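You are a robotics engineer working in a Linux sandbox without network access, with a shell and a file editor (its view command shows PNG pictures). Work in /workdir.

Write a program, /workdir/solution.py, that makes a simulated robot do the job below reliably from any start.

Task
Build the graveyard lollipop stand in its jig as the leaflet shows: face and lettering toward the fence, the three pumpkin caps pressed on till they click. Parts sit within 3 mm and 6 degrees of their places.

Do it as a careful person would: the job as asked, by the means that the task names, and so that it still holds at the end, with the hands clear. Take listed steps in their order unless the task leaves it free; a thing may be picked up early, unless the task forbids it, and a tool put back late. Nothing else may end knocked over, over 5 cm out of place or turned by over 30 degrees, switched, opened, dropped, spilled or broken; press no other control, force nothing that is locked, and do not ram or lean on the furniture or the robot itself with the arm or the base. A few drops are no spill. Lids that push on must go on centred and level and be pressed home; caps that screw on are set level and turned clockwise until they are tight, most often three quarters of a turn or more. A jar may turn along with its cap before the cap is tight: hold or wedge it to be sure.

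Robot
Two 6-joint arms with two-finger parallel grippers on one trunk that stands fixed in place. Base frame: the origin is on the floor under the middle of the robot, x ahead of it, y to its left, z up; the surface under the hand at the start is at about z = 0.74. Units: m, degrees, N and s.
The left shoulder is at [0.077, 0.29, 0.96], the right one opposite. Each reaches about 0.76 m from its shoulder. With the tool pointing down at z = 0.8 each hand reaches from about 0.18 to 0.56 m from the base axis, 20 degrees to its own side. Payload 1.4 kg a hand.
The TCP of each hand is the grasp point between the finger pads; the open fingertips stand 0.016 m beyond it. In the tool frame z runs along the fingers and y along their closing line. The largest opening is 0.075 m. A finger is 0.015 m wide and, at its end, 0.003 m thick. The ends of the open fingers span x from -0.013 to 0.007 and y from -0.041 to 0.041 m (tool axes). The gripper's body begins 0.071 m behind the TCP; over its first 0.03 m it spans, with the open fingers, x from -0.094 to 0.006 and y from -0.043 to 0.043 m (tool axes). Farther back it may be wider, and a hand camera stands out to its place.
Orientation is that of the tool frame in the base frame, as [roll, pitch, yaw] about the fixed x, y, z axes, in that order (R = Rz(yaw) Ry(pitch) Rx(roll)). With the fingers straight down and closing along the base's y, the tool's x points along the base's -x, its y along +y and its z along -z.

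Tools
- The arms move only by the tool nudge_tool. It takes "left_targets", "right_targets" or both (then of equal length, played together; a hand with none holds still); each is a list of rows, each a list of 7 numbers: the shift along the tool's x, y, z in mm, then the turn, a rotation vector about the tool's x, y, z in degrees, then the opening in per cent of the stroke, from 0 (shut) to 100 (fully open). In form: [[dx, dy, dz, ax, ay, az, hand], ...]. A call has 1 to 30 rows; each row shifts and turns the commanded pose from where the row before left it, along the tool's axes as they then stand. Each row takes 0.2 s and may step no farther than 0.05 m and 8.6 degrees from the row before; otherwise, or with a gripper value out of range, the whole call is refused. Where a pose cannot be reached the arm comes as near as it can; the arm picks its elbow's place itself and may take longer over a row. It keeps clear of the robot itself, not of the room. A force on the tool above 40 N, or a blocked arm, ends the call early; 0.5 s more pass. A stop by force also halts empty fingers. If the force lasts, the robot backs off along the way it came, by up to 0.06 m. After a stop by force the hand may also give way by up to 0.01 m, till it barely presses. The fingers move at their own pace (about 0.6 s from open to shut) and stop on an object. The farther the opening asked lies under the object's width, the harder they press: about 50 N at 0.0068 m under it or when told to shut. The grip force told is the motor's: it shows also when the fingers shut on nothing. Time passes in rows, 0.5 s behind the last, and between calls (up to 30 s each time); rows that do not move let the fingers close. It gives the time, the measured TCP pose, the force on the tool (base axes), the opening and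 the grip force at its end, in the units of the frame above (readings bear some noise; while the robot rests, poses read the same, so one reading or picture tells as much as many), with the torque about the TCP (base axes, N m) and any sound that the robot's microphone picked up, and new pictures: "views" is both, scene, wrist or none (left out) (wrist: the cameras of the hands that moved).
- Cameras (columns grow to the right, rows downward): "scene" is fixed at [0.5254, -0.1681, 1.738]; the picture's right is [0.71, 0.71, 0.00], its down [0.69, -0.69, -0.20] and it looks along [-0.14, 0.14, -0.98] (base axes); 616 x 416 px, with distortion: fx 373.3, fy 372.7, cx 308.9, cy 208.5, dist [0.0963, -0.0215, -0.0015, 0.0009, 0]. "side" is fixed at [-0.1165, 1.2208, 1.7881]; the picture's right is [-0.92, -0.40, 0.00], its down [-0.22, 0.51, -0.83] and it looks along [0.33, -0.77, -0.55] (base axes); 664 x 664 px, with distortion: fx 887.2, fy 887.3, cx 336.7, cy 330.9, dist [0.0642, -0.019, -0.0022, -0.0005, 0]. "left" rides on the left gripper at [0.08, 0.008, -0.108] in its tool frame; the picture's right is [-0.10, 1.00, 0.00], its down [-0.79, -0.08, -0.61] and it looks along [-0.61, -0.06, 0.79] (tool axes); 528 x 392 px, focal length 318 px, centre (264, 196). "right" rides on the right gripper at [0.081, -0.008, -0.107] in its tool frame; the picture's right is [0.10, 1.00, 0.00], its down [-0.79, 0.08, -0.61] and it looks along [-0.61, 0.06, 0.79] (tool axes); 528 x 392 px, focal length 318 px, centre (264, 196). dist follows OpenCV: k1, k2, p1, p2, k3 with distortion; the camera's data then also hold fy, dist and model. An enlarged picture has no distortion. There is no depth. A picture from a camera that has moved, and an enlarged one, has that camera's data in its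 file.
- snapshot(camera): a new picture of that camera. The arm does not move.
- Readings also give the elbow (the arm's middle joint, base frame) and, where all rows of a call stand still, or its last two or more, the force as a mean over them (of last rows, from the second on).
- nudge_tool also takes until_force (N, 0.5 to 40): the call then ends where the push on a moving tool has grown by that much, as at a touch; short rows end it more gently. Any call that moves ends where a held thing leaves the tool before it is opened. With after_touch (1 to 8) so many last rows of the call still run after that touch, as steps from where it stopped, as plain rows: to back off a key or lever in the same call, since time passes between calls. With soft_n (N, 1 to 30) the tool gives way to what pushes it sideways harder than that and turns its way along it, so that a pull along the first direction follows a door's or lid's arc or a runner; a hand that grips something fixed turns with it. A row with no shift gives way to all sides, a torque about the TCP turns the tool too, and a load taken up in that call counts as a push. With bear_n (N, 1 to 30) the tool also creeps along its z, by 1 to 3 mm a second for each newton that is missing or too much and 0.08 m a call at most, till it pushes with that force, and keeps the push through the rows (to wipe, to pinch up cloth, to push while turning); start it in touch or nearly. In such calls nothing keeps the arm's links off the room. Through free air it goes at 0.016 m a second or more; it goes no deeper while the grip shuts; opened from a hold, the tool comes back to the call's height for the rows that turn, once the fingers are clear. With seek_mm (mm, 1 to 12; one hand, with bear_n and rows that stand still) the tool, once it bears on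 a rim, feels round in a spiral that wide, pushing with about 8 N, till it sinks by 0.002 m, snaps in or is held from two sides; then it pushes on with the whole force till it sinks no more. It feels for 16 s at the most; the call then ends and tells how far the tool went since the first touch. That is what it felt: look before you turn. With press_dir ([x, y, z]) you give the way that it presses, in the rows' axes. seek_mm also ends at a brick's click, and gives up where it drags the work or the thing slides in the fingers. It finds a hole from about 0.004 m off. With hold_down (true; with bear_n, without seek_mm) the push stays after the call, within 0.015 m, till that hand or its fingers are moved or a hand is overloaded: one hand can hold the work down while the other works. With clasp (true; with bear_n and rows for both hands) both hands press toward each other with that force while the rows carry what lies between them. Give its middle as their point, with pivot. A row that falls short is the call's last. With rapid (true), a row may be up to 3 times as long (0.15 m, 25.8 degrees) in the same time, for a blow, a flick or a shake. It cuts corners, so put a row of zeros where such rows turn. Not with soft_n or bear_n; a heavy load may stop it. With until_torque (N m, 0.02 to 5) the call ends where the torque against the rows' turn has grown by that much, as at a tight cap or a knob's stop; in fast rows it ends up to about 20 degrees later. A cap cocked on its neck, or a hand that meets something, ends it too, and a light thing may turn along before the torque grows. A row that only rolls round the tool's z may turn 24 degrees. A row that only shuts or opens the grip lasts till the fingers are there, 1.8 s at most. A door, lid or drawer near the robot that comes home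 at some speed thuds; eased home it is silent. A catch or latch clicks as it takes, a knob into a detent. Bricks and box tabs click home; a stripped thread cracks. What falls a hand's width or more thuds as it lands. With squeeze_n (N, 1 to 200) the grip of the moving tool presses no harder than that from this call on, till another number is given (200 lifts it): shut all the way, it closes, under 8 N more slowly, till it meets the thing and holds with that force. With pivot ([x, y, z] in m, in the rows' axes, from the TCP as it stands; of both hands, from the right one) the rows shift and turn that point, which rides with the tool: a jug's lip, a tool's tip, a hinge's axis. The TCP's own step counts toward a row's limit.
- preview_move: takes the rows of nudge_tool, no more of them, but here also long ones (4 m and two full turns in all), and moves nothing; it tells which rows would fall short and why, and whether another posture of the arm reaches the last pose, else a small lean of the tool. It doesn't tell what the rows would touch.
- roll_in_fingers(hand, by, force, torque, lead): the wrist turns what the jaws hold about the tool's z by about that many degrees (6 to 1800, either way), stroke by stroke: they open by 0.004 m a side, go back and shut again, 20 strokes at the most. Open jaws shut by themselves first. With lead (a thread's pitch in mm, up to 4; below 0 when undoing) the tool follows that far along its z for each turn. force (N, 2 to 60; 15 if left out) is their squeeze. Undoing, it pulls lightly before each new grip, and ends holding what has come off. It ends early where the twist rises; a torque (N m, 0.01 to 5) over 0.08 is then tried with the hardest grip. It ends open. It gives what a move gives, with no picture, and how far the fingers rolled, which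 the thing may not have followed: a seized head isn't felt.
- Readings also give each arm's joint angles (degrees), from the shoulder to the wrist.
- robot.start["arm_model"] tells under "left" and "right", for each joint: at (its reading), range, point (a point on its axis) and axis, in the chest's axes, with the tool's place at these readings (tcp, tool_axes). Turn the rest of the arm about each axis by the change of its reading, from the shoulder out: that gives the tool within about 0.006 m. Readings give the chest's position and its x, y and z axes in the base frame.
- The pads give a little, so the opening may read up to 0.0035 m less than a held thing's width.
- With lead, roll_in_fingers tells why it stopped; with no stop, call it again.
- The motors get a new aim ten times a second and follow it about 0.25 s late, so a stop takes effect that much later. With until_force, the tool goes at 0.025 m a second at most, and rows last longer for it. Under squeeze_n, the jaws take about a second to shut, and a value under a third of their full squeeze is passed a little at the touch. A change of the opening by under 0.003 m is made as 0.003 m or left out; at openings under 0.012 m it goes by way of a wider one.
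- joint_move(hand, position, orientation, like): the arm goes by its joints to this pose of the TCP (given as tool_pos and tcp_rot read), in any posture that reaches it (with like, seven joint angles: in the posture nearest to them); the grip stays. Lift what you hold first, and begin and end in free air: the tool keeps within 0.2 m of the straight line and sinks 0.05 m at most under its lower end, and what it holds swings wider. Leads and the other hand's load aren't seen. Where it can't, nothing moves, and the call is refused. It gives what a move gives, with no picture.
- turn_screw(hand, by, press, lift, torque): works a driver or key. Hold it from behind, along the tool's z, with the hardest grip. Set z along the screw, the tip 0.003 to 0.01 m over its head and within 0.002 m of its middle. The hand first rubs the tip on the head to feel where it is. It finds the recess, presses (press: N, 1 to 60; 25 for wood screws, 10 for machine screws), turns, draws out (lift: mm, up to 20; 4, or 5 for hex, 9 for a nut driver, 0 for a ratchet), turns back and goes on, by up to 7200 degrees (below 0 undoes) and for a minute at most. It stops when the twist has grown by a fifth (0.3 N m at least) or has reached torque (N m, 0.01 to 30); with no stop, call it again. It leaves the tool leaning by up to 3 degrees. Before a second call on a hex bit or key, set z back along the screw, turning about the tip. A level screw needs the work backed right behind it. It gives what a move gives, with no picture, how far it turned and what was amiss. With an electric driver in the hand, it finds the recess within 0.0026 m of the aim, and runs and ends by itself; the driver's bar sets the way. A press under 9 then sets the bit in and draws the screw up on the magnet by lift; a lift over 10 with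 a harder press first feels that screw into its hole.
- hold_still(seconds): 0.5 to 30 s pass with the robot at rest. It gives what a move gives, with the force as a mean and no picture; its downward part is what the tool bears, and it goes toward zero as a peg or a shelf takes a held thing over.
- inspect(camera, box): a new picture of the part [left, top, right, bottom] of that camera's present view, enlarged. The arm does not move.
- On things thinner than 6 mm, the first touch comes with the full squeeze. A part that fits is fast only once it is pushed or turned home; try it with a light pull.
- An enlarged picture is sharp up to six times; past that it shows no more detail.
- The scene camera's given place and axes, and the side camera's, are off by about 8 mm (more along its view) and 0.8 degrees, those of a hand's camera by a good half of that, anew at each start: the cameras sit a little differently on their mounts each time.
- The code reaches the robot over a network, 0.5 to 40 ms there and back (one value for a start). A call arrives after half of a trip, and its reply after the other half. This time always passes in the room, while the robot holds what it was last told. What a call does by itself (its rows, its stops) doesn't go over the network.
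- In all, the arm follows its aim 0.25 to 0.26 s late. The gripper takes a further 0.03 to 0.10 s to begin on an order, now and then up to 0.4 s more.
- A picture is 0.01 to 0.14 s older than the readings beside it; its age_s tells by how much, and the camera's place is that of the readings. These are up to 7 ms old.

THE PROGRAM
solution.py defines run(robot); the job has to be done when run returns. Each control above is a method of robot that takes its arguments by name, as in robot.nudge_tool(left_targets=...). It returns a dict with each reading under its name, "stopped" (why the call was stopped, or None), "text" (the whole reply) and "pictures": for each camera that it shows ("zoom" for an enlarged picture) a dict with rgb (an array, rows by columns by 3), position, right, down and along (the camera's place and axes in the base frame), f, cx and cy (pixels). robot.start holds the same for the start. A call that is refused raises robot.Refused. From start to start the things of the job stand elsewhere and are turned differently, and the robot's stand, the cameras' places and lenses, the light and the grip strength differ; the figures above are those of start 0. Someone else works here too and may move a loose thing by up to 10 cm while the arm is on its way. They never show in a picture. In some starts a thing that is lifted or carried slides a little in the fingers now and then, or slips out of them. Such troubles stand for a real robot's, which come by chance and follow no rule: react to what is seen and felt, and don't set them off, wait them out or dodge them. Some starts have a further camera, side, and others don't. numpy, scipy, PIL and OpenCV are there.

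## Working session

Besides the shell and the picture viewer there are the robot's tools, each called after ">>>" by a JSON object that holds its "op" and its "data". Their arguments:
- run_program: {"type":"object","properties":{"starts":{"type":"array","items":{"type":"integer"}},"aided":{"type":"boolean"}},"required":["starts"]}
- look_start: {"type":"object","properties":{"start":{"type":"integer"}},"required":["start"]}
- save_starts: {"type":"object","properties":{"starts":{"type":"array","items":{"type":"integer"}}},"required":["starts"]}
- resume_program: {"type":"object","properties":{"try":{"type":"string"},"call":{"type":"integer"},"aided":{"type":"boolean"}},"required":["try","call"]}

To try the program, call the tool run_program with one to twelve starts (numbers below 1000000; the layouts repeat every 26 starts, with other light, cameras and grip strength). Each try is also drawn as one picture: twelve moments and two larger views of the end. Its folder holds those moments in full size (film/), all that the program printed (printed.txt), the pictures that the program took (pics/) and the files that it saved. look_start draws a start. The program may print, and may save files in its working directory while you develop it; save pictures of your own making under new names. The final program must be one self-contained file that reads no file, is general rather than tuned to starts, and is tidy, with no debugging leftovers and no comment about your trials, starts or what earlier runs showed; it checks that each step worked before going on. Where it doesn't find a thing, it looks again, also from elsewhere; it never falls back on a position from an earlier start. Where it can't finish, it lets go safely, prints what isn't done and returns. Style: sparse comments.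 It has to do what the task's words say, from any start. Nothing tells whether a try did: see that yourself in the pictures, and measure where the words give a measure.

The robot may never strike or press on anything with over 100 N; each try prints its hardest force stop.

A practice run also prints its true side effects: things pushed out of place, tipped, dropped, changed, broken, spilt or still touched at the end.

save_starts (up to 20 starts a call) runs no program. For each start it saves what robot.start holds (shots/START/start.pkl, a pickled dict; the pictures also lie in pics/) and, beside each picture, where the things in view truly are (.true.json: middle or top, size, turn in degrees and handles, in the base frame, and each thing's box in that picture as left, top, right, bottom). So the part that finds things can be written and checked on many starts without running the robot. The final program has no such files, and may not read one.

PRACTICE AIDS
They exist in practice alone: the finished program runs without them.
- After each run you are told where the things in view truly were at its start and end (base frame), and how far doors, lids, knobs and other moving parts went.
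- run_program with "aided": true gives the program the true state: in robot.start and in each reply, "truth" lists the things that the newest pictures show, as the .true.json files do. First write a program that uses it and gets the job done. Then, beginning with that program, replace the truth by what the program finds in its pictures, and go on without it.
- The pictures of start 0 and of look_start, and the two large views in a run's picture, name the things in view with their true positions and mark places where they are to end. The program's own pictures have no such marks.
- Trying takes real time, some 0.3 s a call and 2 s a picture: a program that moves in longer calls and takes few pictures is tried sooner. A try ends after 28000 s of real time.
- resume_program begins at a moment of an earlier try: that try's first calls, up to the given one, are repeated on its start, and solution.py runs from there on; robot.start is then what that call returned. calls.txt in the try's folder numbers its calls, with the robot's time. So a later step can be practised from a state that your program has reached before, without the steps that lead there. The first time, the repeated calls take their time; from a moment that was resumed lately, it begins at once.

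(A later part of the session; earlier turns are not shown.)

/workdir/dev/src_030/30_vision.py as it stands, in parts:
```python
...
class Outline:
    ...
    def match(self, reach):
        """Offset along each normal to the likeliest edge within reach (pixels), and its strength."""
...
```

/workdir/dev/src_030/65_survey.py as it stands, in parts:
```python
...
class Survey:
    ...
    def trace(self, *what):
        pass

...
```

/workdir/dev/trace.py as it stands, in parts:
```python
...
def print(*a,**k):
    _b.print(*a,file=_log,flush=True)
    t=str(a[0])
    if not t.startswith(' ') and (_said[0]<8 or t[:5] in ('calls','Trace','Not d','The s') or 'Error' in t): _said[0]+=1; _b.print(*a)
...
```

```bash
cd /workdir && cat src/90_run.py dev/harness.py dev/trace.py
```

```text
# --------------------------------------------------------------------- job

class Job(Hands):
    """Works through the leaflet, checking each step and taking it up again where it fails."""

    def __init__(self, rig, survey, steps):
        super().__init__(rig, survey)
        self.steps = steps
        self.spurned = []

    def holder(self):
        return next((arm for arm in self.rig.arms if arm.held), None)

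    def unused(self):
        return [part for part in self.survey.parts if not any(step.done and step.part is part for step in self.steps)]

    def refresh(self):
        """Clears the view and checks where the loose parts are."""
        for arm in self.rig.arms:
            self.rig.park(arm)
        self.survey.update(self.survey.view(), self.unused())

    def seek(self, part):
        """Goes over the bench with the hand cameras for a part that the scene camera does not show."""
        spots = self.survey.spots((-0.29, 0.2), (-0.33, 0.35), 0.15)
        for spot in sorted(spots, key=lambda spot: spot[0] if part.pose is None else norm(spot - part.pose[:3, 3])):
            arm = self.nearer_arm(spot)
            with contextlib.suppress(Trouble):
                self.watch(arm, spot + box_points((-0.06, -0.06, 0), (0.06, 0.06, 0.02)), (0.26, 0.34), elevation=65)
                self.survey.find(part, self.rig.look(arm))
            if not part.lost:
                return
        self.survey.phantoms.clear()
        raise Trouble(f'the {part.kind} is nowhere to be seen')

    def recover(self):
        """Frees the hands after a mishap; a part that is still held stays in its hand."""
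        rig = self.rig
        rig.wait()
        for arm in rig.arms:
            with contextlib.suppress(Trouble):
                if arm.held:
                    self.check_hold(arm)
            with contextlib.suppress(Trouble):
                if arm.held and arm.held.kind == 'cap' and rig.clicked:
                    self.let_go(arm, arm.span + RELEASE_PLAY)
                elif not arm.held and not arm.opening:
                    self.let_go(arm, arm.width + RELEASE_PLAY)
                elif arm.stopped:
                    rig.line(arm, shift(z=0.025) @ arm.pose if arm.held else arm.pose @ shift(z=-0.03))
            arm.stopped = False

    def attempt(self, task, step, tries):
        """Repeats a task until it reports success; tells whether it did."""
        self.spurned = []
        for _ in range(tries):
            try:
                if task(step):
                    return True
            except MISHAPS as trouble:
                print(f'{step.kind}: {trouble}')
                if not isinstance(trouble, Trouble): print('Traceback', _tb.format_exc()[-500:])  # dev
                self.recover()
        return False

    # Bringing parts within easy reach

    def rough_grip(self, part):
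        cost, grip = easiest_grip(self.rig, part, self.rig.loose(part))
        grip = (cost > 2.4 or self.spurned) and stretched_grip(self.rig, part) or np.isfinite(cost) and grip
        if not grip:
            raise Trouble(f'no way to take the {part.kind}')
        return grip

    def shut_in(self, part):
        """Whether the parts that come before this one would leave no good way to take it."""
        base = self.rig.base.pose
        if part.lost or apply(inv(base) @ part.pose, part.shape.middle)[0] < 0:
            return False
        last = max(k for k, step in enumerate(self.steps) if step.kind == part.kind)
        built = [Thing(step.kind, base @ step.at) for step in self.steps[:last] if not step.done]
        return easiest_grip(self.rig, part, self.rig.loose(part) + built)[0] > 2.8

    def bring_forward(self, step):
        """Moves a part of the step's kind, if one would be shut in, to the front of the bench."""
        arm = self.holder()
        if not arm:
            self.refresh()
            parts = [part for part in self.unused() if part.kind == step.kind]
            for part in parts:
                if part.lost and part.handled:
                    self.seek(part)
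            part = next(filter(self.shut_in, parts), None)
            if not part:
                return True
            views = self.examine(part)
            grip = self.rough_grip(part)
            self.spurned.append(grip)
            self.pick(part, grip, views)
            self.spurned, arm = [], grip.arm
        planner = Planner(self.rig, arm.held, step)
        self.present(arm, planner)
        self.set_down(arm, planner)
        return False

    # Building

    def offset(self, step):
        """How far the part's middle is from its place, and by how many degrees it is turned."""
        part, place, turns = step.part, self.rig.base.pose @ step.at, PINCHES[step.kind][1]
        turned = (angle(part.pose[:3, 2], UP) if turns is ROUND
                  else norm(twist(inv(place @ rz(turns)) @ part.pose)[:, 3:], axis=1).min() / DEG)
        return norm(apply(part.pose, part.shape.middle) - apply(place, part.shape.middle)), turned

    def sits(self, step):
        distance, turned = self.offset(step)
        self.trace('result', distance, step.part.pose, self.rig.base.pose @ step.at, self.rig.arms[0])
        leaning = step.kind in STICK_HOLES and (step.reseats > 2 or step.done)
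        return distance < (4.6 if leaning else 2.7) * MM and turned < 5.8 and (step.kind != 'cap' or step.clicked)

    def check(self, step):
        part = step.part
        self.expect(part, self.seated(part), self.stereo(step, surround(part, 0.006)))
        return self.sits(step)

    def choose(self, step):
        """Gives the step the handiest part of its kind."""
        parts = [part for part in self.unused() if part.kind == step.kind]
        found = [part for part in parts if not part.lost]
        if len(found) > 1:
            found.sort(key=lambda part: Planner(self.rig, part, step).pick()[0])
        step.part = (found or parts)[0]

    def may_relay(self, step):
        return step.kind not in RACK_PLACES and step.relays < 2

    def fetch(self, step, views):
        """Takes the step's part from the bench."""
        part = step.part
        planner = Planner(self.rig, part, step)
        cost, grip = planner.pick(spurned=self.spurned)
        rough = not grip or cost > 6.5 and self.may_relay(step)
        grip = self.rough_grip(part) if rough else grip
        self.spurned.append(grip)
        self.pick(part, grip, views)
        self.spurned = []
        if rough:
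            self.present(grip.arm, planner)

    def reseat(self, step, views):
        """Grips a part that is nearly in its place and presses it down; if that did not help before, draws it out."""
        rig, part = self.rig, step.part
        draw = step.reseats % 2 == 1 and not step.clicked and self.offset(step)[0] > 4.6 * MM
        step.reseats += 1
        lift = step.rise + 2 * HOVER if draw else 0.0
        grip = Planner(rig, part, step).pick(lift, self.spurned, passing=False)[1]
        if not grip:
            raise Trouble(f'no way to get at the {part.kind}')
        self.spurned.append(grip)
        self.pick(part, grip, views, lift)
        if not draw:
            goals = step.goal(rig.base.pose) @ rz(PINCHES[step.kind][1])
            goal = goals[norm(twist(inv(goals) @ part.pose), axis=1).argmin()]
            self.attend(grip.arm, step, goal)
            self.lower(grip.arm, step, goal, 1.5 * MM)
            self.release(grip.arm, step)

    def release(self, arm, step):
        if step.kind in STICK_HOLES:
            self.plumb(arm, step)
        self.let_go(arm, arm.span + RELEASE_PLAY, step.kind not in STICK_HOLES)
        self.rig.clicked = False

    def place(self, arm, step):
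        """Puts the held part in, passing it between the hands as far as needed; or sets it down for a new grip."""
        for _ in range(8):
            planner = Planner(self.rig, step.part, step)
            cost, turn = planner.direct(arm)
            way = planner.onward(arm.hold(), cost)
            if (way[0] if way else cost) > (5.2 if self.may_relay(step) else 50):
                break
            if way:
                arm = self.hand_over(*way[1:])
            elif self.insert(arm, step, turn):
                self.release(arm, step)
                return True
        step.relays += 1
        self.set_down(arm, planner)
        return False

    def build(self, step):
        """One go at a step; tells whether its part now sits in place."""
        if not self.holder():
            self.refresh()
            if not step.part:
                self.choose(step)
            if step.part.lost:
                self.seek(step.part)
            views = self.examine(step.part, self.offset(step)[0] < 0.008)
            if self.sits(step):
                return True
            distance, turned = self.offset(step)
            if distance < step.rise + HOVER and turned < 15:
                self.reseat(step, views)
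                if not self.holder():
                    return self.check(step)
            else:
                self.fetch(step, views)
        return self.place(self.holder(), step) and self.check(step)

    def review(self):
        """Looks the finished parts over again; returns the steps whose parts no longer sit in place."""
        rig, steps = self.rig, [step for step in self.steps if step.done]
        X = np.vstack([skin_of(step.part)[::3] for step in steps])
        views, rays = {}, []
        for arm in rig.arms:
            self.watch(arm, X, (0.27, 0.34), rays, [step.part for step in steps], 50)
            rays.append((arm.pose @ arm.lens)[:3, 3] - X.mean(0))
        for arm in rig.arms:
            views[arm] = self.base_views(arm, X)[0]
        amiss = []
        for step in steps:
            part = step.part
            close = [rig.enlarge(arm.hand, view, surround(part, 0.008)) or view for arm, view in views.items()]
            if not (self.fit(part, self.seated(part), close) and self.sits(step)):
                amiss.append(step)
        return amiss

    def confirm(self, step):
        self.examine(step.part, True)
        return self.sits(step)

    def work(self):
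        for step in {step.kind: step for step in self.steps if step.kind in STRETCHES}.values():
            if any(self.shut_in(part) for part in self.unused() if part.kind == step.kind):
                self.attempt(self.bring_forward, step, 10)
                self.empty_hands()
        for step in [step for step in self.steps if not step.done]:
            self.begin(step)
            step.done = self.attempt(self.build, step, 14)
            if not step.done:
                return
        for step in self.review():
            step.done = self.attempt(self.confirm, step, 1)
            if not step.done and not any(step in later.on for later in self.steps):
                step.done = self.attempt(self.build, step, 5)
                self.empty_hands()

    def begin(self, step):
        pass

    def empty_hands(self):
        """Puts down whatever is still held."""
        for _ in range(3):
            if self.holder():
                self.recover()
            arm = self.holder()
            if arm:
                step = next(step for step in self.steps if step.kind == arm.held.kind)
                with contextlib.suppress(*MISHAPS):
                    self.set_down(arm, Planner(self.rig, arm.held, step))


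def prepare(robot, steps):
    """Finds the base, calibrates the arms against it and surveys the bench."""
    rig = Rig(robot)
    unseen = [zone(np.eye(4), (170, 1000), (-700, 700), (700, 890))]
    rig.things += unseen
    for posture in (PARKED, RAISED, PARKED):
        for arm in rig.arms:
            rig.move(arm, posture)
        picture = straightened(robot.snapshot(camera='scene')['pictures']['scene'])
        found = find_base(picture)
        if found:
            break
    else:
        raise Trouble('the base is not to be seen')
    base, balance = found
    rig.things.remove(unseen[0])
    rig.first_base, rig.base = base, Thing('base', base)
    unseen = [zone(base, (130, 500), (-400, 700), (0, 400)), zone(base, (-500, 500), (-500, -400), (0, 900)),
              zone(base, (-330, 500), (-500, 700), (-30, 45)), zone(base, (-250, 150), (-500, -140), (-30, 130))]
    rig.things += [rig.base, *unseen]
    for arm in rig.arms:
        calibrate(rig, arm)
        rig.park(arm)
    rig.things = [thing for thing in rig.things if thing not in unseen] + surroundings(rig.base.pose)
    camera = rig.base.pose @ inv(base) @ camera_pose(picture)
    job = Job(rig, Survey(rig, [Thing(step.kind) for step in steps], camera, balance), steps)
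    job.refresh()
    return job


def run(robot):
    steps = leaflet_steps()
    try:
        job = prepare(robot, steps)
        try:
            job.work()
        finally:
            job.empty_hands()
            for arm in job.rig.arms:
                if not arm.held:
                    job.rig.park(arm)
    except MISHAPS as trouble:
        print(trouble)
    left = [step.kind for step in steps if not step.done]
    print('Not done: ' + ', '.join(left) if left else 'The stand is built.')
import pickle as _pk, time as _tm, traceback as _tb
class Logged:
    def __init__(s,robot):
        s._r=robot; s.start=robot.start; s.Refused=robot.Refused; s.n=0; s.f=open('log.pkl','wb'); s.t0=_tm.time(); s.wait=0; s.put('start',{},robot.start)
    def put(s,name,kw,r):
        r=dict(r)
        if r.get('pictures'): r['pictures']={k:dict(p,rgb=cv2.imencode('.jpg',p['rgb'],[cv2.IMWRITE_JPEG_QUALITY,97])[1]) for k,p in r['pictures'].items()}
        _pk.dump((name,kw,r),s.f); s.f.flush()
    def __getattr__(s,name):
        def call(**kw):
            t=_tm.time(); r=getattr(s._r,name)(**kw); s.wait+=_tm.time()-t; s.n+=1; s.put(name,kw,r); s.last=r; return r
        return call
class _P(_pk.Pickler):
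    def persistent_id(s,o):
        if isinstance(o,Logged): return ('robot',)
        if isinstance(o,Shape):
            for k,v in SHAPES.items():
                if v is o: return ('shape',k)
        if isinstance(o,type) and globals().get(o.__name__) is o: return ('class',o.__name__)
class _U(_pk.Unpickler):
    def persistent_load(s,p): return s.robot if p[0]=='robot' else SHAPES[p[1]] if p[0]=='shape' else globals()[p[1]]
def checkpoint(job,tag):
    with open(f'state_{tag}.pkl','wb') as f: _P(f).dump((job.rig.robot.n,job))
    print(f'  checkpoint {tag} call {job.rig.robot.n}')
def restore(robot,run,tag):
    import glob
    u=_U(open(glob.glob(f'/workdir/runs/{run}*/state_{tag}.pkl')[0],'rb')); u.robot=robot; n,job=u.load()
    if robot is not None:
        robot.n=n; was=[a.reading for a in job.rig.arms]; job.rig.note(robot.start); print('restored',[round(norm((a.reading-w)[:3,3])*1000,2) for a,w in zip(job.rig.arms,was)])
    return job
_run=run
def run(robot):
    np.set_printoptions(precision=3,suppress=True,linewidth=200)
    L=Logged(robot)
    try: _run(L)
    except Exception: print('Traceback',_tb.format_exc()[-350:])
    print('calls',L.n,'real',round(_tm.time()-L.t0),'in calls',round(L.wait))
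import builtins as _b, pickle as _pk, time as _tm
_log=open('trace.txt','w'); _said=[0]
def print(*a,**k):
    _b.print(*a,file=_log,flush=True)
    t=str(a[0])
    if not t.startswith(' ') and (_said[0]<8 or t[:5] in ('calls','Trace','Not d','The s') or 'Error' in t): _said[0]+=1; _b.print(*a)
def mmdeg(M): return twist(M)*np.repeat([1000,57.3],3)
_Fit=Fit; _nfit=[0]; _quiet=[0]
def overlay(view,shape,pose,blockers):
    im=np.ascontiguousarray((255*(view.raw[:,:,::-1]/255)**0.7).astype(np.uint8))
    o=Outline(shape,pose,view,blockers,200)
    for uv,k in zip(o.uv,o.kind): cv2.circle(im,(int((uv[0]-.5)*16),int((uv[1]-.5)*16)),10,[(255,255,0),(255,0,255),(0,255,255)][k],-1,cv2.LINE_AA,4)
    return cv2.resize(im,(528,392))
class Fit(_Fit):
    def __init__(s,shape,guess,views,blockers=(),start=None):
        _Fit.__init__(s,shape,guess,views,blockers,start)
        if _quiet[0]: return
        _nfit[0]+=1
        kind=[k for k,v in SHAPES.items() if v is shape]+['?']
        if kind[0]!='base' or s.support<0.7:
            print(f'      fit {_nfit[0]} {kind[0]} sup {s.support:.2f} n {s.points} z {s.z.round(1)} sd {s.guess.spread(s.pose[:3,3])*1000:.2f}')
            if s.support>0.45 and kind[0]!='base':
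              with open('edges.pkl','ab') as f:
                for v in views:
                    pose=v.eye.pose@inv(s.eyes[v.eye])@s.pose; o=Outline(shape,pose,v,blockers,300)
                    if len(o) and v.f>600:
                        off,st=o.match(12); L=inv(pose)@v.eye.pose; ray=np.c_[(o.uv+off[:,None]*o.normal-v.centre)/v.f,np.ones(len(o))]@L[:3,:3].T
                        inn=sample(v.logs,(o.uv+(off-5*np.where(o.kind==MARK,-1,1))[:,None]*o.normal)[None])[0]
                        _pk.dump((kind[0],_nfit[0],o.X,o.kind,o.material,L[:3,3],unit(ray),st,inn,s.guess.spread(s.pose[:3,3])),f)
            I=[overlay(v,shape,v.eye.pose@inv(s.eyes[v.eye])@s.pose,blockers) for v in views[-6:]]
            I+=[I[0]*0]*(len(I)%2)
            cv2.imwrite(f'fit_{_nfit[0]:03d}_{kind[0]}.jpg',np.hstack([np.vstack(I[k:k+2]) for k in range(0,len(I),2)]),[cv2.IMWRITE_JPEG_QUALITY,80])
def _trace(self,tag,a,pose,goal,arm):
    print(f'    {tag}',np.round(np.array(a)*(1 if tag=='push' else 1000),1),mmdeg(inv(goal)@pose).round(1) if tag!='push' else (arm.pose[:3,3]*1000).round(1),'F',arm.force,'w',round(arm.width*1000,1),'CLICK' if self.rig.clicked else '')
Hands.trace=_trace
Survey.trace=lambda s,p,f: print('    find',p.kind,f and (round(f.merit,2),(apply(inv(s.rig.base.pose)@f.pose,anchor(p.kind))*1000).round(),round(angle(f.pose[:3,2],UP))))
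def _wrap(cls,name,show):
    f=getattr(cls,name)
    def g(self,*a,**k):
        print(f'  [{self.rig.robot.n}] {name}',show(self,*a,**k)); return f(self,*a,**k)
    setattr(cls,name,g)
def _desc(pose,g): return f"tilt {angle((pose@g)[:3,2],-UP):.0f} at {(apply(g,[0,0,0.007])*1000).round()}"
_wrap(Hands,'pick',lambda s,part,g,*a:f'{g.arm.hand} {part.kind} w{g.width*1000:.0f} play {g.play*1000:.0f} '+_desc(part.pose,g.pose))
_wrap(Hands,'hand_over',lambda s,g,p:f'to {g.arm.hand} w{g.width*1000:.0f} '+_desc(np.eye(4),g.pose)+f' gap {hands_gap(s.rig.other(g.arm).hold(),g)*1000:.1f}')
_wrap(Hands,'insert',lambda s,arm,st,t:f'{arm.hand} '+_desc(st.goal(s.rig.base.pose),inv(arm.grip)))
_wrap(Hands,'let_go',lambda s,arm,*o:f'{arm.hand} w {arm.width*1000:.1f} F {arm.force}')
_wrap(Hands,'examine',lambda s,p,*a:f'{p.kind} {(apply(inv(s.rig.base.pose)@p.pose,anchor(p.kind))*1000).round()} tilt {angle(p.pose[:3,2],UP):.0f}')
for _n in ('set_down','present'): _wrap(Hands,_n,lambda s,arm,p:arm.hand)
for _n in ('seek','reseat','review','recover'): _wrap(Job,_n,lambda s,*a:'')
_upd=Survey.update
def _update(s,view,wanted):
    _quiet[0]=1; _upd(s,view,wanted); _quiet[0]=0
    im=np.ascontiguousarray(view.raw[:,:,::-1])
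    for t in s.rig.loose():
        if t.kind in SHAPES:
            for uv in Outline(t.shape,t.pose,view,s.rig.blockers(t),60).uv: cv2.circle(im,(int(uv[0]),int(uv[1])),1,(255,255,0),-1)
    cv2.imwrite(f'survey_{s.rig.robot.n:04d}.jpg',im,[cv2.IMWRITE_JPEG_QUALITY,80])
    print(f'  [{s.rig.robot.n}] survey lost:',[t.kind for t in s.rig.things if t.lost])
Survey.update=_update
def _begin(s,step):
    k=s.steps.index(step); print(' STEP',k,step.kind); checkpoint(s,k)
Job.begin=_begin
_work=Job.work
def _w(s): checkpoint(s,'w'); _work(s)
Job.work=_w
```

```bash
cd /workdir && ls runs | tail -20; for r in runs/027* runs/030*; do echo == $r; awk '/STEP/{s=$0} /result|plumb|review/{ if (s ~ /yellow|purple|red/ || rev) print substr(s,1,16), substr($0,1,80); if ($0 ~ /review/) rev=1 }' $r/trace.txt | grep -v "^$" | head -60 | cut -c1-100; done | head -170
```

```text
023_start7
023_start8
024_start0
025_start0
026_start0
027_start0
027_start3
028_start1
028_start2
028_start3
028_start4
028_start6
028_start7
029_start3
030_start1
030_start2
030_start4
030_start6
030_start7
030_start8
== runs/027_start0
 STEP 2 yellow     result 384.9 [-335.2   96.2   -5.6  -78.9   50.1   85.5] F [ 0.1  1.4 -0.1] 
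 STEP 2 yellow     plumb [-0.6  0.8  0. ] [   0.1    0.6    0.6    0.3   -0.4 -104.3] F [-0.6 -
 STEP 2 yellow     plumb [-0.2  0.4  0. ] [   0.1    0.2    0.6    0.1   -0.3 -103.4] F [-0.6  
 STEP 2 yellow     result 2.9 [  -0.4    0.6    0.5    3.4    2.6 -102.7] F [ 0.2  0.  -0.7] w 
 STEP 3 purple     result 409.8 [-334.6 -225.1   -4.4   39.7   76.6  -47. ] F [-0.2  0.4 -0.2] 
 STEP 3 purple     plumb [ 1.1  1.7 -0. ] [  0.9   1.6 -11.2  -0.1   0.1 -89.9] F [-0.2  0.2 -0
 STEP 3 purple     plumb [ 0.7  0.9 -0. ] [  1.1   1.3 -11.5   0.4   0.  -89.6] F [0.7 1.1 0.3]
 STEP 3 purple     plumb [ 0.1  0.9 -0. ] [  0.2   2.  -10.4   0.6   0.5 -89.7] F [0.3 1.  0.1]
 STEP 3 purple     plumb [ 0.1  1.4 -0. ] [  0.3   2.  -11.5   0.4   0.2 -89.6] F [ 0.8 -0.6  0
 STEP 3 purple     result 11.1 [ -0.7   2.  -10.8  -1.4   1.3 -89.4] F [ 0.4  0.  -0.3] w 13.7 
 STEP 3 purple     result 3.0 [ -0.8   1.   -2.7   1.    0.3 -88.5] F [ 0.6 -0.1 -0.1] w 75.0 
 STEP 4 red     result 225.6 [-139.6  106.7   -5.3 -118.     2.5  132.5] F [-0.6  0.4  0.6] 
 STEP 4 red     plumb [ 0.2 -0.3  0. ] [ 0.6 -0.2  0.4 -0.  -0.3 29.8] F [ 0.4 -0.5 -0.4] w 
 STEP 4 red     result 2.5 [ 0.2  1.   0.6  3.8 -0.4 30. ] F [ 0.9  0.6 -0.3] w 75.0 
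 STEP 15 cap     result 0.3 [ 0.3 -0.2  0.2 -0.1 -0.1  1. ] F [-0.1 -0.8 -0.9] w 75.0 
 STEP 15 cap     result 0.8 [-0.8  0.4  0.6  0.   0.3  1.2] F [-0.1 -0.8 -0.9] w 75.0 
 STEP 15 cap     result 2.7 [  -0.4    0.4    0.5    3.1    2.1 -102.8] F [-0.1 -0.8 -0.9] w 
 STEP 15 cap     result 0.6 [ -0.2   0.3   0.5   0.4   0.3 -88.8] F [-0.1 -0.8 -0.9] w 75.0 
 STEP 15 cap     result 2.7 [ 0.2  1.   0.9  3.9  0.  29.7] F [-0.1 -0.8 -0.9] w 75.0 
 STEP 15 cap     result 0.8 [ 0.8  0.5  0.3 -0.2 -0.5 -0.2] F [-0.1 -0.8 -0.9] w 75.0 
 STEP 15 cap     result 0.5 [ 0.4  0.3  0.4  0.4 -0.3 -0.5] F [-0.1 -0.8 -0.9] w 75.0 
 STEP 15 cap     result 0.6 [ 0.3  0.3  0.5 -0.  -0.3 -1. ] F [-0.1 -0.8 -0.9] w 75.0 
 STEP 15 cap     result 1.0 [ 0.3  0.7  0.8  0.3 -0.3  0.8] F [-0.1 -0.8 -0.9] w 75.0 
 STEP 15 cap     result 0.7 [  0.2   0.4   0.4   0.2   0.5 134.2] F [-0.1 -0.8 -0.9] w 75.0 
 STEP 15 cap     result 1.5 [ 0.1 -0.3 -1.5 -2.   0.8 30.4] F [-0.1 -0.8 -0.9] w 75.0 
 STEP 15 cap     result 0.8 [-0.  -0.2 -0.8 -1.6  0.5 75.2] F [-0.1 -0.8 -0.9] w 75.0 
 STEP 15 cap     result 0.4 [   0.3    0.2   -0.3    0.7   -0.  -180. ] F [-0.1 -0.8 -0.9] w 
 STEP 15 cap     result 1.2 [  0.6   0.9   1.2   3.7   0.4 -90.7] F [-0.1 -0.8 -0.9] w 75.0 
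 STEP 15 cap     result 1.5 [ 0.3 -0.1  1.3 -4.   0.7 -1. ] F [-0.1 -0.8 -0.9] w 75.0 
 STEP 15 cap     result 1.4 [ -0.1   0.    1.3  -3.2   0.7 -90. ] F [-0.1 -0.8 -0.9] w 75.0 
== runs/027_start3
== runs/030_start1
 STEP 2 yellow     result 151.0 [ 112.2  121.2   -4.  -116.7   10.9  130.8] F [ 0.5 -0.2  0.3] 
 STEP 2 yellow     plumb [0.6 0.3 0. ] [ 0.4  0.   1.5 -0.1  0.2 30.8] F [-0.9  0.6  0.4] w 24.
 STEP 2 yellow     plumb [0.6 0.2 0. ] [ 0.3  0.1  0.8  0.   0.2 31.2] F [ 0.5 -0.8 -0.1] w 24.
 STEP 2 yellow     plumb [0.5 0.3 0. ] [ 0.4 -0.   0.4 -0.1  0.1 31.6] F [ 0.7 -1.  -0.6] w 24.
 STEP 2 yellow     result 3.3 [-0.5 -0.7  0.7 -2.9  3.5 31.8] F [ 0.6 -1.6  0.1] w 35.8 
 STEP 2 yellow     result 3.6 [-1.1 -0.1  1.4 -2.8  3.4 31. ] F [0.3 0.8 1.1] w 35.8 
 STEP 2 yellow     plumb [1.  1.5 0. ] [ 0.2  0.3  0.4 -0.6  0.7 30.2] F [ 0.6  0.7 -0.6] w 24.
 STEP 2 yellow     plumb [ 0.5 -0.   0. ] [ 0.2 -0.1  0.3 -0.   0.2 30.1] F [0.2 0.5 0.6] w 24.
 STEP 2 yellow     result 3.1 [-0.4 -0.2  0.5 -1.1  3.8 29.8] F [0.4 0.8 0.1] w 74.8 
 STEP 2 yellow     result 2.9 [-1.7  0.5  1.3 -0.7  4.2 30.1] F [-0.5 -0.1  0.7] w 74.8 
 STEP 2 yellow     plumb [1.4 1.8 0. ] [ 0.7 -0.6  0.4 -1.4  0.8 30.4] F [-1.4 -0.1  0.4] w 24.
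 STEP 2 yellow     plumb [ 0.8 -0.3  0. ] [ 0.8 -0.5  0.4 -0.1  0.  30.8] F [0.7 0.8 1.1] w 24.
 STEP 2 yellow     plumb [ 0.5 -0.2  0. ] [ 0.4 -0.6  0.4 -0.2  0.1 31.2] F [-0.8  0.1  0.3] w 
 STEP 2 yellow     result 1.4 [ 0.5 -0.4  0.5  0.6  0.6 31.2] F [ 0.6 -0.3  0.3] w 74.8 
 STEP 3 purple     result 396.4 [-349.   269.6   -5.8   11.6   82.5  -17.1] F [-0.3  0.2  0.7] 
 STEP 3 purple     plumb [1.  0.1 0. ] [ 0.7  0.5  0.5  0.3  0.1 30.6] F [-0.4  0.7  0.7] w 25.
 STEP 3 purple     plumb [-0.7 -0.1  0. ] [-0.3  0.2  0.5  0.1 -0.3 31.3] F [0.  0.2 0.2] w 25.
 STEP 3 purple     plumb [ 0.1 -0.3  0. ] [ 0.3 -0.5  2.  -0.2 -0.1 31.6] F [ 0.8  0.4 -0.8] w 
 STEP 3 purple     result 3.9 [ 0.7  0.5  0.5  2.7 -4.7 31.7] F [ 0.2  1.1 -0.4] w 74.8 
 STEP 3 purple     result 3.3 [ 0.8  1.6  1.   2.7 -4.8 31.5] F [ 0.5  0.5 -0.3] w 74.8 
 STEP 3 purple     plumb [0.8 0.8 0. ] [ 0.3  0.5  0.3 -0.1  0.3 29.9] F [0.9 0.2 1.1] w 24.5 
 STEP 3 purple     plumb [-0.5  0.8  0. ] [-0.4  0.5  0.4 -0.2 -0.  29.4] F [2.9 0.9 1. ] w 24.
 STEP 3 purple     plumb [0.  0.6 0. ] [-0.1  0.6  0.3  0.   0.1 29.1] F [1.  0.  1.1] w 24.5 
 STEP 3 purple     plumb [-0.3  0.4  0. ] [-0.   0.3  0.3 -0.1 -0.1 28.9] F [1.  0.3 0. ] w 24.
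 STEP 3 purple     result 2.9 [-1.1 -0.1  0.4 -3.   1.2 29.1] F [ 0.3 -0.7 -0.1] w 74.8 
 STEP 3 purple     result 3.2 [-0.7 -0.5  1.  -3.8  1.  29.5] F [ 0.2  0.  -0.7] w 74.8 
 STEP 3 purple     plumb [ 0.  -0.4  0. ] [ 0.5 -2.2  0.3 -1.2  0.  28.9] F [-1.   0.4 -0.6] w 
 STEP 3 purple     result 2.7 [ 0.5 -2.   0.6  0.5  0.7 28.8] F [ 1.4  0.3 -0.5] w 35.9 
 STEP 4 red     result 242.5 [-264.1   93.3   -6.4   -6.9   82.6    8.6] F [0.8 0.4 0.1] w 7
 STEP 4 red     plumb [-0.7 -0.6  0. ] [  0.6  -0.5   0.4   0.7  -0.6 -90.2] F [ 1.5 -1.  -0
 STEP 4 red     plumb [ 0.1 -1.   0. ] [ -1.1  -1.8   0.8  -1.    0.2 -90. ] F [1.2 0.  0.3]
 STEP 4 red     plumb [-0.3 -0.4  0. ] [ -1.   -1.1   1.3  -0.7   0.  -89.9] F [-0.5 -0.3 -0
 STEP 4 red     result 1.7 [ -1.1  -2.2   0.7  -1.4   0.2 -89.8] F [0.9 0.1 0.2] w 35.8 
== runs/030_start2
 STEP 2 yellow     result 333.5 [-300.7 -138.6   -5.8  -76.3   53.6   86.4] F [-0.4 -0.9  0.5] 
 STEP 2 yellow     plumb [0.9 1.3 0. ] [ 0.4  0.4  0.6 -0.6  0.3 -0.5] F [ 0.4  0.1 -0.2] w 24.
 STEP 2 yellow     plumb [0.4 0.7 0. ] [ 0.4  0.3  0.6 -0.2 -0.  -0.8] F [0.2 0.3 0.5] w 24.2 
 STEP 2 yellow     plumb [ 0.4 -0.1  0. ] [ 0.2 -0.4  1.3 -0.2  0.1 -1.3] F [-0.2  0.   0.6] w 
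 STEP 2 yellow     result 3.7 [ 0.7  0.7  1.   3.3 -3.9 -1.6] F [-0.8  0.4  0.3] w 75.0 
 STEP 2 yellow     result 7.1 [-3.5  4.9 -1.2  3.5 -3.5 -2.4] F [ 0.4 -0.5  0.4] w 75.0 
 STEP 2 yellow     plumb [ 2.  -2.2  0. ] [ 0.  -0.2  0.4  1.3  1.3 -1.2] F [0.4 0.  0.1] w 24.
 STEP 2 yellow     plumb [-0.1 -0.9  0. ] [-0.2 -0.6  0.4  0.2  0.1 -1.9] F [ 0.7 -1.1  0.4] w 
 STEP 2 yellow     plumb [ 0.  -0.4  0. ] [-0.  -0.2  0.4  0.1  0.  -2.5] F [ 0.7 -0.3  0.1] w 
 STEP 2 yellow     result 3.1 [-0.6  0.5  0.6  3.8 -0.3 -2.3] F [-0.1  0.1 -0.5] w 35.7 
 STEP 2 yellow     result 4.9 [-4.6  4.2 -1.   3.6 -0.1 -1. ] F [-0.1 -0.1  0.2] w 74.7 
 STEP 2 yellow     plumb [ 0.1 -0.1  0. ] [  0.6  -0.2   0.6  -0.   -0.3 -30.7] F [-0.3 -0.1  0
 STEP 2 yellow     result 0.9 [  0.5  -0.9   0.5   0.1  -0.5 -31.1] F [0.2 0.7 0.2] w 36.0 
 STEP 3 purple     result 333.8 [-243.8  135.8   -4.8 -100.8   28.9  114.3] F [ 0.4 -0.1 -1.1] 
 STEP 3 purple     plumb [0.2 0.6 0. ] [   0.8    0.4    0.2    0.5   -0.2 -150.4] F [-0.4 -0.8
 STEP 3 purple     plumb [0.4 0.5 0. ] [   0.8    0.5    0.2    0.3   -0.1 -150.9] F [1.4 0.1 1
 STEP 3 purple     plumb [0.5 0.3 0. ] [   0.8    0.3    0.1    0.2   -0.1 -151.4] F [ 1.3 -0.2
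 STEP 3 purple     plumb [0.3 0.4 0. ] [   0.8    0.1    0.2    0.4   -0.3 -151.9] F [ 0.3 -0.3
 STEP 3 purple     result 2.8 [   1.     0.2    0.5    5.6   -0.8 -151.6] F [0.3 0.  0. ] w 74.
 STEP 3 purple     result 2.9 [   1.    -0.5    1.     5.5   -0.7 -150.2] F [ 0.7 -0.4 -0.3] w 
 STEP 3 purple     plumb [-0.4 -0.2  0. ] [   0.8   -0.     0.8    1.    -0.1 -150.7] F [-1.2 -
 STEP 3 purple     result 3.0 [   0.6   -0.2    1.     4.8   -2.3 -150.4] F [-0.3  0.   0.7] w 
 STEP 3 purple     result 3.3 [   0.6   -1.1    1.5    4.9   -2.6 -152.2] F [-0.3  0.1  0. ] w 
 STEP 3 purple     plumb [ 0. -0.  0.] [   0.4   -1.     0.8   -0.    -0.8 -134.3] F [-1.   0.8
 STEP 3 purple     result 2.7 [   0.9   -0.1    0.5    4.7   -1.4 -134.3] F [ 0.5 -0.9  0.6] w 
 STEP 4 red     result 294.6 [-230.4 -222.5   -6.4  -66.5   62.2   75.7] F [0.2 0.2 0.1] w 3
 STEP 4 red     plumb [1.  0.3 0. ] [ 0.4  0.6  0.5  0.3  0.3 45.1] F [ 0.  -0.8 -0.3] w 24.
 STEP 4 red     plumb [0.3 0.5 0. ] [ 0.5  0.3  0.4 -0.2 -0.1 45.3] F [-0.8 -0.2  0. ] w 24.
 STEP 4 red     result 2.8 [ 0.6  0.6  0.6  3.1 -2.5 45. ] F [ 0.5 -0.1  0.3] w 75.0 
 STEP 4 red     result 3.4 [ 0.8 -0.2  0.6  3.  -2.2 46.2] F [ 0.4  0.1 -0.5] w 75.0 
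 STEP 4 red     plumb [-3.  -0.4  0. ] [ 0.6 -0.3  1.  -0.8 -2.2 43.9] F [-2.1  0.4  0.6] w 
 STEP 4 red     plumb [-1.5 -0.4  0. ] [-0.2 -0.3  1.1 -0.3 -0.8 43.2] F [ 0.2 -0.1 -0.5] w 
 STEP 4 red     plumb [-0.8  0.2  0. ] [-0.2  0.3  2.1 -0.1 -0.3 42. ] F [ 0.  -0.3  0.3] w 
 STEP 4 red     plumb [ 0.7 -0.8  0. ] [ 0.  -0.5  0.7  0.4  0.3 59.5] F [-0.9  1.2  0.3] w 
 STEP 4 red     plumb [-0.1 -0.5  0. ] [-0.3 -0.3  0.5  0.2  0.  59.3] F [-0.7  0.8 -0.5] w 
 STEP 4 red     result 0.8 [-0.4 -0.2  0.4 -0.5 -0.  59.1] F [0.  0.2 0.2] w 35.7 
== runs/030_start4
 STEP 2 yellow     result 324.3 [-367.4   39.5   -5.4   16.2   81.7  -15.9] F [-0.5 -1.3 -0.6] 
 STEP 2 yellow     result 362.9 [-320.6  198.    -5.4   69.    61.5  -79.9] F [ 0.4 -0.4  0.6] 
 STEP 2 yellow     plumb [ 1.  -0.9  0. ] [  0.3  -0.5   0.5   0.2   0.5 -14.9] F [ 0.8 -0.4  0
 STEP 2 yellow     plumb [-0.3 -0.5  0. ] [ -0.2  -0.5   0.4   0.   -0.1 -15. ] F [-0.8 -0.3  0
 STEP 2 yellow     plumb [-0.2 -0.4  0. ] [ -0.1  -0.5   0.5  -0.1  -0.1 -14.8] F [-1.2  0.   0
 STEP 2 yellow     result 3.8 [  0.6  -0.6   0.5  -3.1  -4.1 -14.5] F [-1.   1.   0.7] w 35.7 
 STEP 2 yellow     result 4.7 [ -0.    0.3   1.2  -2.8  -4.  -15.9] F [ 0.6 -0.2 -0.1] w 74.8 
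 STEP 2 yellow     plumb [0.5 0.1 0. ] [  0.5  -0.4   0.3  -0.4  -0.1 -15.4] F [-1.7  0.7 -0.5]
 STEP 2 yellow     result 1.6 [  0.4   0.3   0.3  -1.1   0.7 -15.1] F [-0.6 -0.9  0.5] w 36.3 
 STEP 3 purple     result 395.7 [-364.9 -144.5   -6.5   43.4   75.3  -56.2] F [0.2 0.  0.4] w 3
 STEP 3 purple     plumb [0.9 0.2 0. ] [ 0.6  0.6  0.4  0.3  0.1 44.6] F [ 0.4 -0.2  0.4] w 24.
 STEP 3 purple     plumb [0.6 0.2 0. ] [ 0.7  0.4  0.4  0.1 -0.1 44.9] F [ 0.5  0.7 -0.7] w 24.
 STEP 3 purple     result 3.7 [ 0.6  0.8  0.6  1.9 -4.9 44.7] F [0.3 0.2 0.1] w 75.0 
 STEP 3 purple     result 4.0 [ 0.1  1.3  1.2  2.  -5.  44.6] F [0.3 0.  0.4] w 75.0 
 STEP 3 purple     plumb [1.  1.3 0. ] [ 0.  -0.4  0.3 -0.8  1.  44. ] F [-0.1 -0.2 -0.9] w 24.
 STEP 3 purple     plumb [0.  0.2 0. ] [-0.3  0.2  0.9  0.1  0.2 43.6] F [-0.5 -0.7  0.4] w 24.
 STEP 3 purple     result 1.5 [-0.1  0.5  0.6 -0.5 -1.2 42.9] F [-0.3  0.9 -0.8] w 75.0 
 STEP 4 red     result 243.8 [-188.1   48.3   -5.4  -92.1   40.7  103.2] F [ 0.7  1.1 -0.5] 
 STEP 4 red     plumb [-0.1  0.3  0. ] [ 0.8  0.5  0.9  0.1 -0.6 14.8] F [-0.1 -0.8  0.4] w 
 STEP 4 red     result 3.7 [ 0.8  0.7  0.7  3.3 -4.2 14.7] F [ 0.1  0.  -0.2] w 75.0 
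 STEP 4 red     result 4.3 [ 0.6  0.3  1.4  3.  -4.5 16.5] F [-0.9 -0.4 -0.3] w 75.0 
 STEP 4 red     plumb [-0.1  0.7  0. ] [ 0.2 -0.5  0.4 -0.8 -0.1 15.4] F [-0.2  0.2  0.1] w 
 STEP 4 red     plumb [ 0.  -0.3  0. ] [-0.3 -0.6  0.4 -0.2  0.2 15.8] F [1.1 0.9 0.1] w 24.
 STEP 4 red     result 2.7 [ 0.  -0.7  0.5 -3.7  0.4 16. ] F [-0.4 -0.2  0.1] w 75.0 
== runs/030_start6
 STEP 2 yellow     result 126.4 [ 35.8 146.9  -4.7  45.8  74.4 -53.5] F [-0.5  0.7  0.4] w 75.0
 STEP 2 yellow     plumb [-2.  -0.5  0. ] [ -0.    0.    0.6  -1.7  -0.7 164.4] F [ 0.4  1.1 -0
 STEP 2 yellow     plumb [ 0.2 -0.1  0. ] [  0.3  -0.    1.6  -0.2  -0.1 163.7] F [ 0.   0.7 -0
 STEP 2 yellow     result 1.9 [ -0.3  -0.2   0.4   1.4  -2.5 163.9] F [ 0.4  0.3 -0.6] w 75.0 
 STEP 3 purple     result 282.1 [-252.4 -184.4   -6.   -55.8   69.4   65.2] F [ 0.1  0.1 -0.3] 
 STEP 3 purple     plumb [ 0.6 -0.1  0. ] [ 0.5  0.4  0.7  0.3 -0.1 59.5] F [-0.8  0.2  0.1] w 
 STEP 3 purple     plumb [0.6 0.2 0. ] [ 0.7  0.5  0.4  0.1 -0.2 59.3] F [ 0.7  0.  -0.7] w 24.
 STEP 3 purple     result 3.7 [ 0.6  0.3  0.4  1.2 -5.  59.3] F [-0.5 -0.2 -0.1] w 75.0 
 STEP 3 purple     result 3.2 [ 0.6  1.6  1.1  1.7 -5.1 58. ] F [-0.8 -0.4 -0.4] w 75.0 
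 STEP 3 purple     plumb [-1.7  2.1  0. ] [ 0.6 -0.9  0.6 -2.5 -0.3 59.4] F [-0.2  0.5  0.4] w 
 STEP 3 purple     plumb [-0.8  0.6  0. ] [ 0.7 -0.2  0.4 -0.9 -0.6 59. ] F [ 0.9 -0.5  0.2] w 
 STEP 3 purple     plumb [-0.7  0.3  0. ] [-0.3 -0.1  1.3 -0.3 -0.1 58.6] F [-0.4 -0.3  0.2] w 
 STEP 3 purple     plumb [-0.5  0.4  0. ] [-0.2 -0.2  0.4 -0.4  0.  58.3] F [-0.4  0.6  0.1] w 
 STEP 3 purple     result 2.8 [-0.1  0.4  0.6  3.3 -1.7 58. ] F [ 0.8 -0.8 -0.2] w 36.3 
 STEP 3 purple     result 1.8 [-0.1  1.9  1.1  3.6 -1.8 59.3] F [ 0.6 -0.4 -0.6] w 75.0 
 STEP 4 red     result 322.7 [-354.4  105.7   -5.6   10.5   82.5  -13.6] F [-0.6  0.1 -0.7] 
 STEP 4 red     plumb [-0.2 -0.1  0. ] [ 0.3 -0.6  1.4 -0.4 -0.2 30.4] F [ 0.1 -0.3 -1. ] w 
 STEP 4 red     result 3.8 [ 0.1 -0.6  0.7  1.  -3.9 31. ] F [0.7 0.6 0.1] w 35.9 
 STEP 4 red     result 2.8 [ 1.2  0.4  0.7  1.1 -4.3 31.9] F [ 0.8 -0.4  0. ] w 35.9 
 STEP 4 red     plumb [0.3 0.3 0. ] [ 0.6  0.9  1.8  0.3 -0.2 29.3] F [-2.3 -1.6  0.2] w 26.
 STEP 4 red     result 3.6 [ 0.7  1.1  0.7  3.  -4.6 29.5] F [0.2 0.1 0.7] w 74.9 
 STEP 4 red     result 3.3 [ 1.5  0.7  0.7  2.6 -4.7 30.2] F [-0.2  0.8 -0.9] w 74.9 
 STEP 4 red     plumb [0.2 0.2 0. ] [ 0.7  0.1  0.7 -0.2 -0.3 30.5] F [-0.5 -1.6  0.3] w 25.
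 STEP 4 red     result 1.6 [ 0.6  0.1  0.5 -0.3  0.9 30.5] F [-0.1  0.5 -0.7] w 74.9 
 STEP 15 cap     result 0.6 [   0.4   -0.6    0.2    0.3   -0.2 -179.5] F [-0.1  0.5  0.2] w 
 STEP 15 cap     result 1.1 [ -1.6  -0.7   0.6   1.    0.3 179.5] F [-0.1  0.5  0.2] w 74.7 
 STEP 15 cap     result 3.9 [ -0.1   0.2   0.6   5.1  -4.1 163.6] F [-0.1  0.5  0.2] w 74.7 
 STEP 15 cap     result 3.6 [-0.4  1.5  0.9  5.7  0.7 59.6] F [-0.1  0.5  0.2] w 74.7 
 STEP 15 cap     result 0.8 [ 0.3  0.1  0.7 -0.4 -0.3 30.5] F [-0.1  0.5  0.2] w 74.7 
 STEP 15 cap     result 0.5 [ 0.3 -0.6  0.3 -0.5 -0.4  0. ] F [-0.1  0.5  0.2] w 74.7 
 STEP 15 cap     result 0.6 [ 0.3 -0.5 -0.1  0.  -0.   1.4] F [-0.1  0.5  0.2] w 74.7 
 STEP 15 cap     result 0.5 [ 0.2 -0.5  0.4 -0.3 -0.2 -0. ] F [-0.1  0.5  0.2] w 74.7 
 STEP 15 cap     result 0.8 [ 0.3 -0.7  0.2  0.  -0.1 -2.5] F [-0.1  0.5  0.2] w 74.7 
 STEP 15 cap     result 0.3 [ -0.1   0.1   0.2  -0.1  -0.6 -15.6] F [-0.1  0.5  0.2] w 74.7 
 STEP 15 cap     result 0.5 [-0.4  0.1 -0.  -0.6 -0.3 -0.6] F [-0.1  0.5  0.2] w 74.7 
 STEP 15 cap     result 1.7 [-0.5  0.7 -1.5  0.9 -1.1 29.2] F [-0.1  0.5  0.2] w 74.7 
 STEP 15 cap     result 0.6 [-0.3  0.4  0.4  0.1  0.2  0.3] F [-0.1  0.5  0.2] w 74.7 
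 STEP 15 cap     result 0.6 [  0.2  -0.6   0.6  -1.6  -3.2 -59.8] F [-0.1  0.5  0.2] w 74.7 
 STEP 15 cap     result 1.3 [ -0.3  -0.    1.1  -2.4  -2.5 -75.6] F [-0.1  0.5  0.2] w 74.7 
 STEP 15 cap     result 0.8 [ -0.1   0.5   0.7  -0.5  -2.1 119.3] F [-0.1  0.5  0.2] w 74.7 
== runs/030_start7
```

```bash
cd /workdir && cat > dev/c31.py <<'E'
import re,glob,numpy as np
from scipy.spatial.transform import Rotation as R
for f in sorted(glob.glob('runs/027_start0/trace.txt')+glob.glob('runs/030*/trace.txt')):
    step=None; prev=None; out=[]; rev=False; k=0
    for l in open(f):
        if 'STEP' in l: step=l.split()[-1]
        if 'review' in l: rev=True; k=0
        m=re.match(r'\s+(result|plumb) (\[.*?\]|\S+) \[(.*?)\]',l)
        if not m: continue
        v=np.array(m[3].split(),float); z=R.from_rotvec(v[3:],degrees=True).as_matrix()[:,2]
        lean=np.degrees(z[:2])
        if rev:
            k+=1
            if k in (3,4,5): out.append(f'END({lean[0]:.1f},{lean[1]:.1f})')
        elif step in('yellow','purple','red'):
            if m[1]=='result' and prev is not None and np.abs(v[:3]).max()<8:
                out.append(f'{step[0]}:({prev[0]:.1f},{prev[1]:.1f})>({lean[0]:.1f},{lean[1]:.1f})')
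            prev=lean if m[1]=='plumb' else None
    print(f[5:15],' '.join(out))
E
python3 dev/c31.py; ls runs/030_start6 | grep -v "^fit_\|^state\|^survey"; cat shots/0/pics/*scene.true.json 2>/dev/null | head -c 1500
```

```text
027_start0 y:(-0.2,0.2)>(-0.9,-3.6) r:(-0.3,-0.1)>(0.6,-3.7) END(-1.0,-3.1) END(-0.1,-0.4) END(1.0,-3.7)
030_start1 y:(0.1,0.1)>(2.5,3.7) y:(0.2,0.1)>(3.3,2.0) y:(0.0,0.2)>(0.7,-0.4) p:(-0.1,0.2)>(-3.7,-3.8) p:(-0.1,0.1)>(0.4,3.2) p:(-0.3,1.1)>(0.8,-0.3) r:(0.4,0.4)>(1.0,0.8)
030_start2 y:(0.1,0.2)>(-3.9,-3.2) y:(-0.0,-0.1)>(-0.4,-3.8) y:(-0.3,0.1)>(-0.5,0.0) p:(-0.3,0.1)>(-4.1,-0.4) p:(-0.7,-0.1)>(-3.8,0.7) p:(-0.2,0.6)>(-3.8,-0.4) r:(-0.2,0.1)>(-1.1,-3.7) r:(0.1,-0.2)>(-0.2,0.4)
030_start4 y:(-0.1,0.1)>(-3.7,3.6) y:(-0.0,0.4)>(0.8,1.0) p:(-0.1,-0.1)>(-3.7,-3.5) p:(0.2,-0.0)>(-1.3,0.0) r:(-0.6,-0.2)>(-3.7,-3.8) r:(0.2,0.2)>(-0.1,3.7)
030_start6 y:(-0.1,-0.0)>(0.7,-1.8) p:(-0.1,-0.2)>(-3.6,-3.4) p:(-0.2,0.3)>(0.1,-3.6) r:(-0.3,0.3)>(-3.4,-2.0) r:(-0.1,-0.3)>(-3.6,-4.0) r:(-0.3,0.1)>(0.8,0.5) END(3.1,-3.3) END(3.3,-4.4) END(-0.4,0.3)
030_start7 y:(-0.1,-0.1)>(-3.8,-0.9) y:(0.0,-0.1)>(-1.0,0.7) p:(-0.4,-0.7)>(-3.6,-3.4) p:(-0.5,0.1)>(-3.8,-0.3) p:(-0.2,0.0)>(-3.9,-3.6) p:(-0.6,0.2)>(-3.7,-1.2) r:(0.1,0.2)>(-3.8,-3.4) r:(0.0,0.2)>(3.6,3.5) r:(-0.6,-0.2)>(-3.7,3.6)
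030_start8 y:(0.0,0.1)>(-3.6,3.5) y:(0.5,-0.5)>(-3.7,0.5) y:(0.1,-0.1)>(-0.0,1.7) p:(-0.8,-0.3)>(-0.3,-2.2) r:(-0.1,0.1)>(3.4,0.6) r:(-0.0,0.3)>(0.2,0.2) END(3.2,3.1) END(0.1,-3.4) END(-0.1,0.2)
calls.txt
edges.pkl
film
film.png
log.pkl
pics
printed.txt
solution.py
trace.txt
{"time_s": 0.0, "things": [{"name": "pegged tree half", "centre": [0.513, -0.289, 0.816], "size": [0.084, 0.009, 0.143], "yaw": -101.0, "tilt": 0, "foot_top_z": [0.745, 0.888], "box": [252, 302, 285, 326]}, {"name": "forked tree half", "centre": [0.579, -0.302, 0.817], "size": [0.084, 0.009, 0.142], "yaw": -101.0, "tilt": 0, "foot_top_z": [0.746, 0.888], "box": [270, 327, 302, 352]}, {"name": "round gravestone", "centre": [0.368, -0.301, 0.782], "size": [0.044, 0.009, 0.075], "yaw": -101.0, "tilt": 0, "foot_top_z": [0.745, 0.82], "box": [218, 267, 238, 280]}, {"name": "cross gravestone", "centre": [0.436, -0.315, 0.788], "size": [0.044, 0.009, 0.087], "yaw": -101.0, "tilt": 0, "foot_top_z": [0.745, 0.832], "box": [231, 291, 251, 304]}, {"name": "pointed gravestone", "centre": [0.383, -0.223, 0.786], "size": [0.044, 0.009, 0.083], "yaw": -101.0, "tilt": 0, "foot_top_z": [0.745, 0.828], "box": [246, 248, 264, 261]}, {"name": "plywood ghost", "centre": [0.452, -0.236, 0.796], "size": [0.058, 0.009, 0.103], "yaw": -101.0, "tilt": 0, "foot_top_z": [0.745, 0.848], "box": [258, 270, 280, 287]}, {"name": "fence post", "centre": [0.65, 0.058, 0.768], "size": [0.015, 0.015, 0.056], "yaw": 169.0, "tilt": 0, "foot_top_z": [0.74, 0.796], "box": [402, 247, 411, 254]}, {"name": "fence post", "centre": [0.199, 0.049, 0.768], "size": [0.015, 0.015, 0.056], "yaw": -145.0, "tilt": 0, "foot_top_z": [0.74, 0.796], "box": [277, 132, 284, 142]}, {"name": "fence post", "centre": [0.6, 0.112, 0.768],
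```

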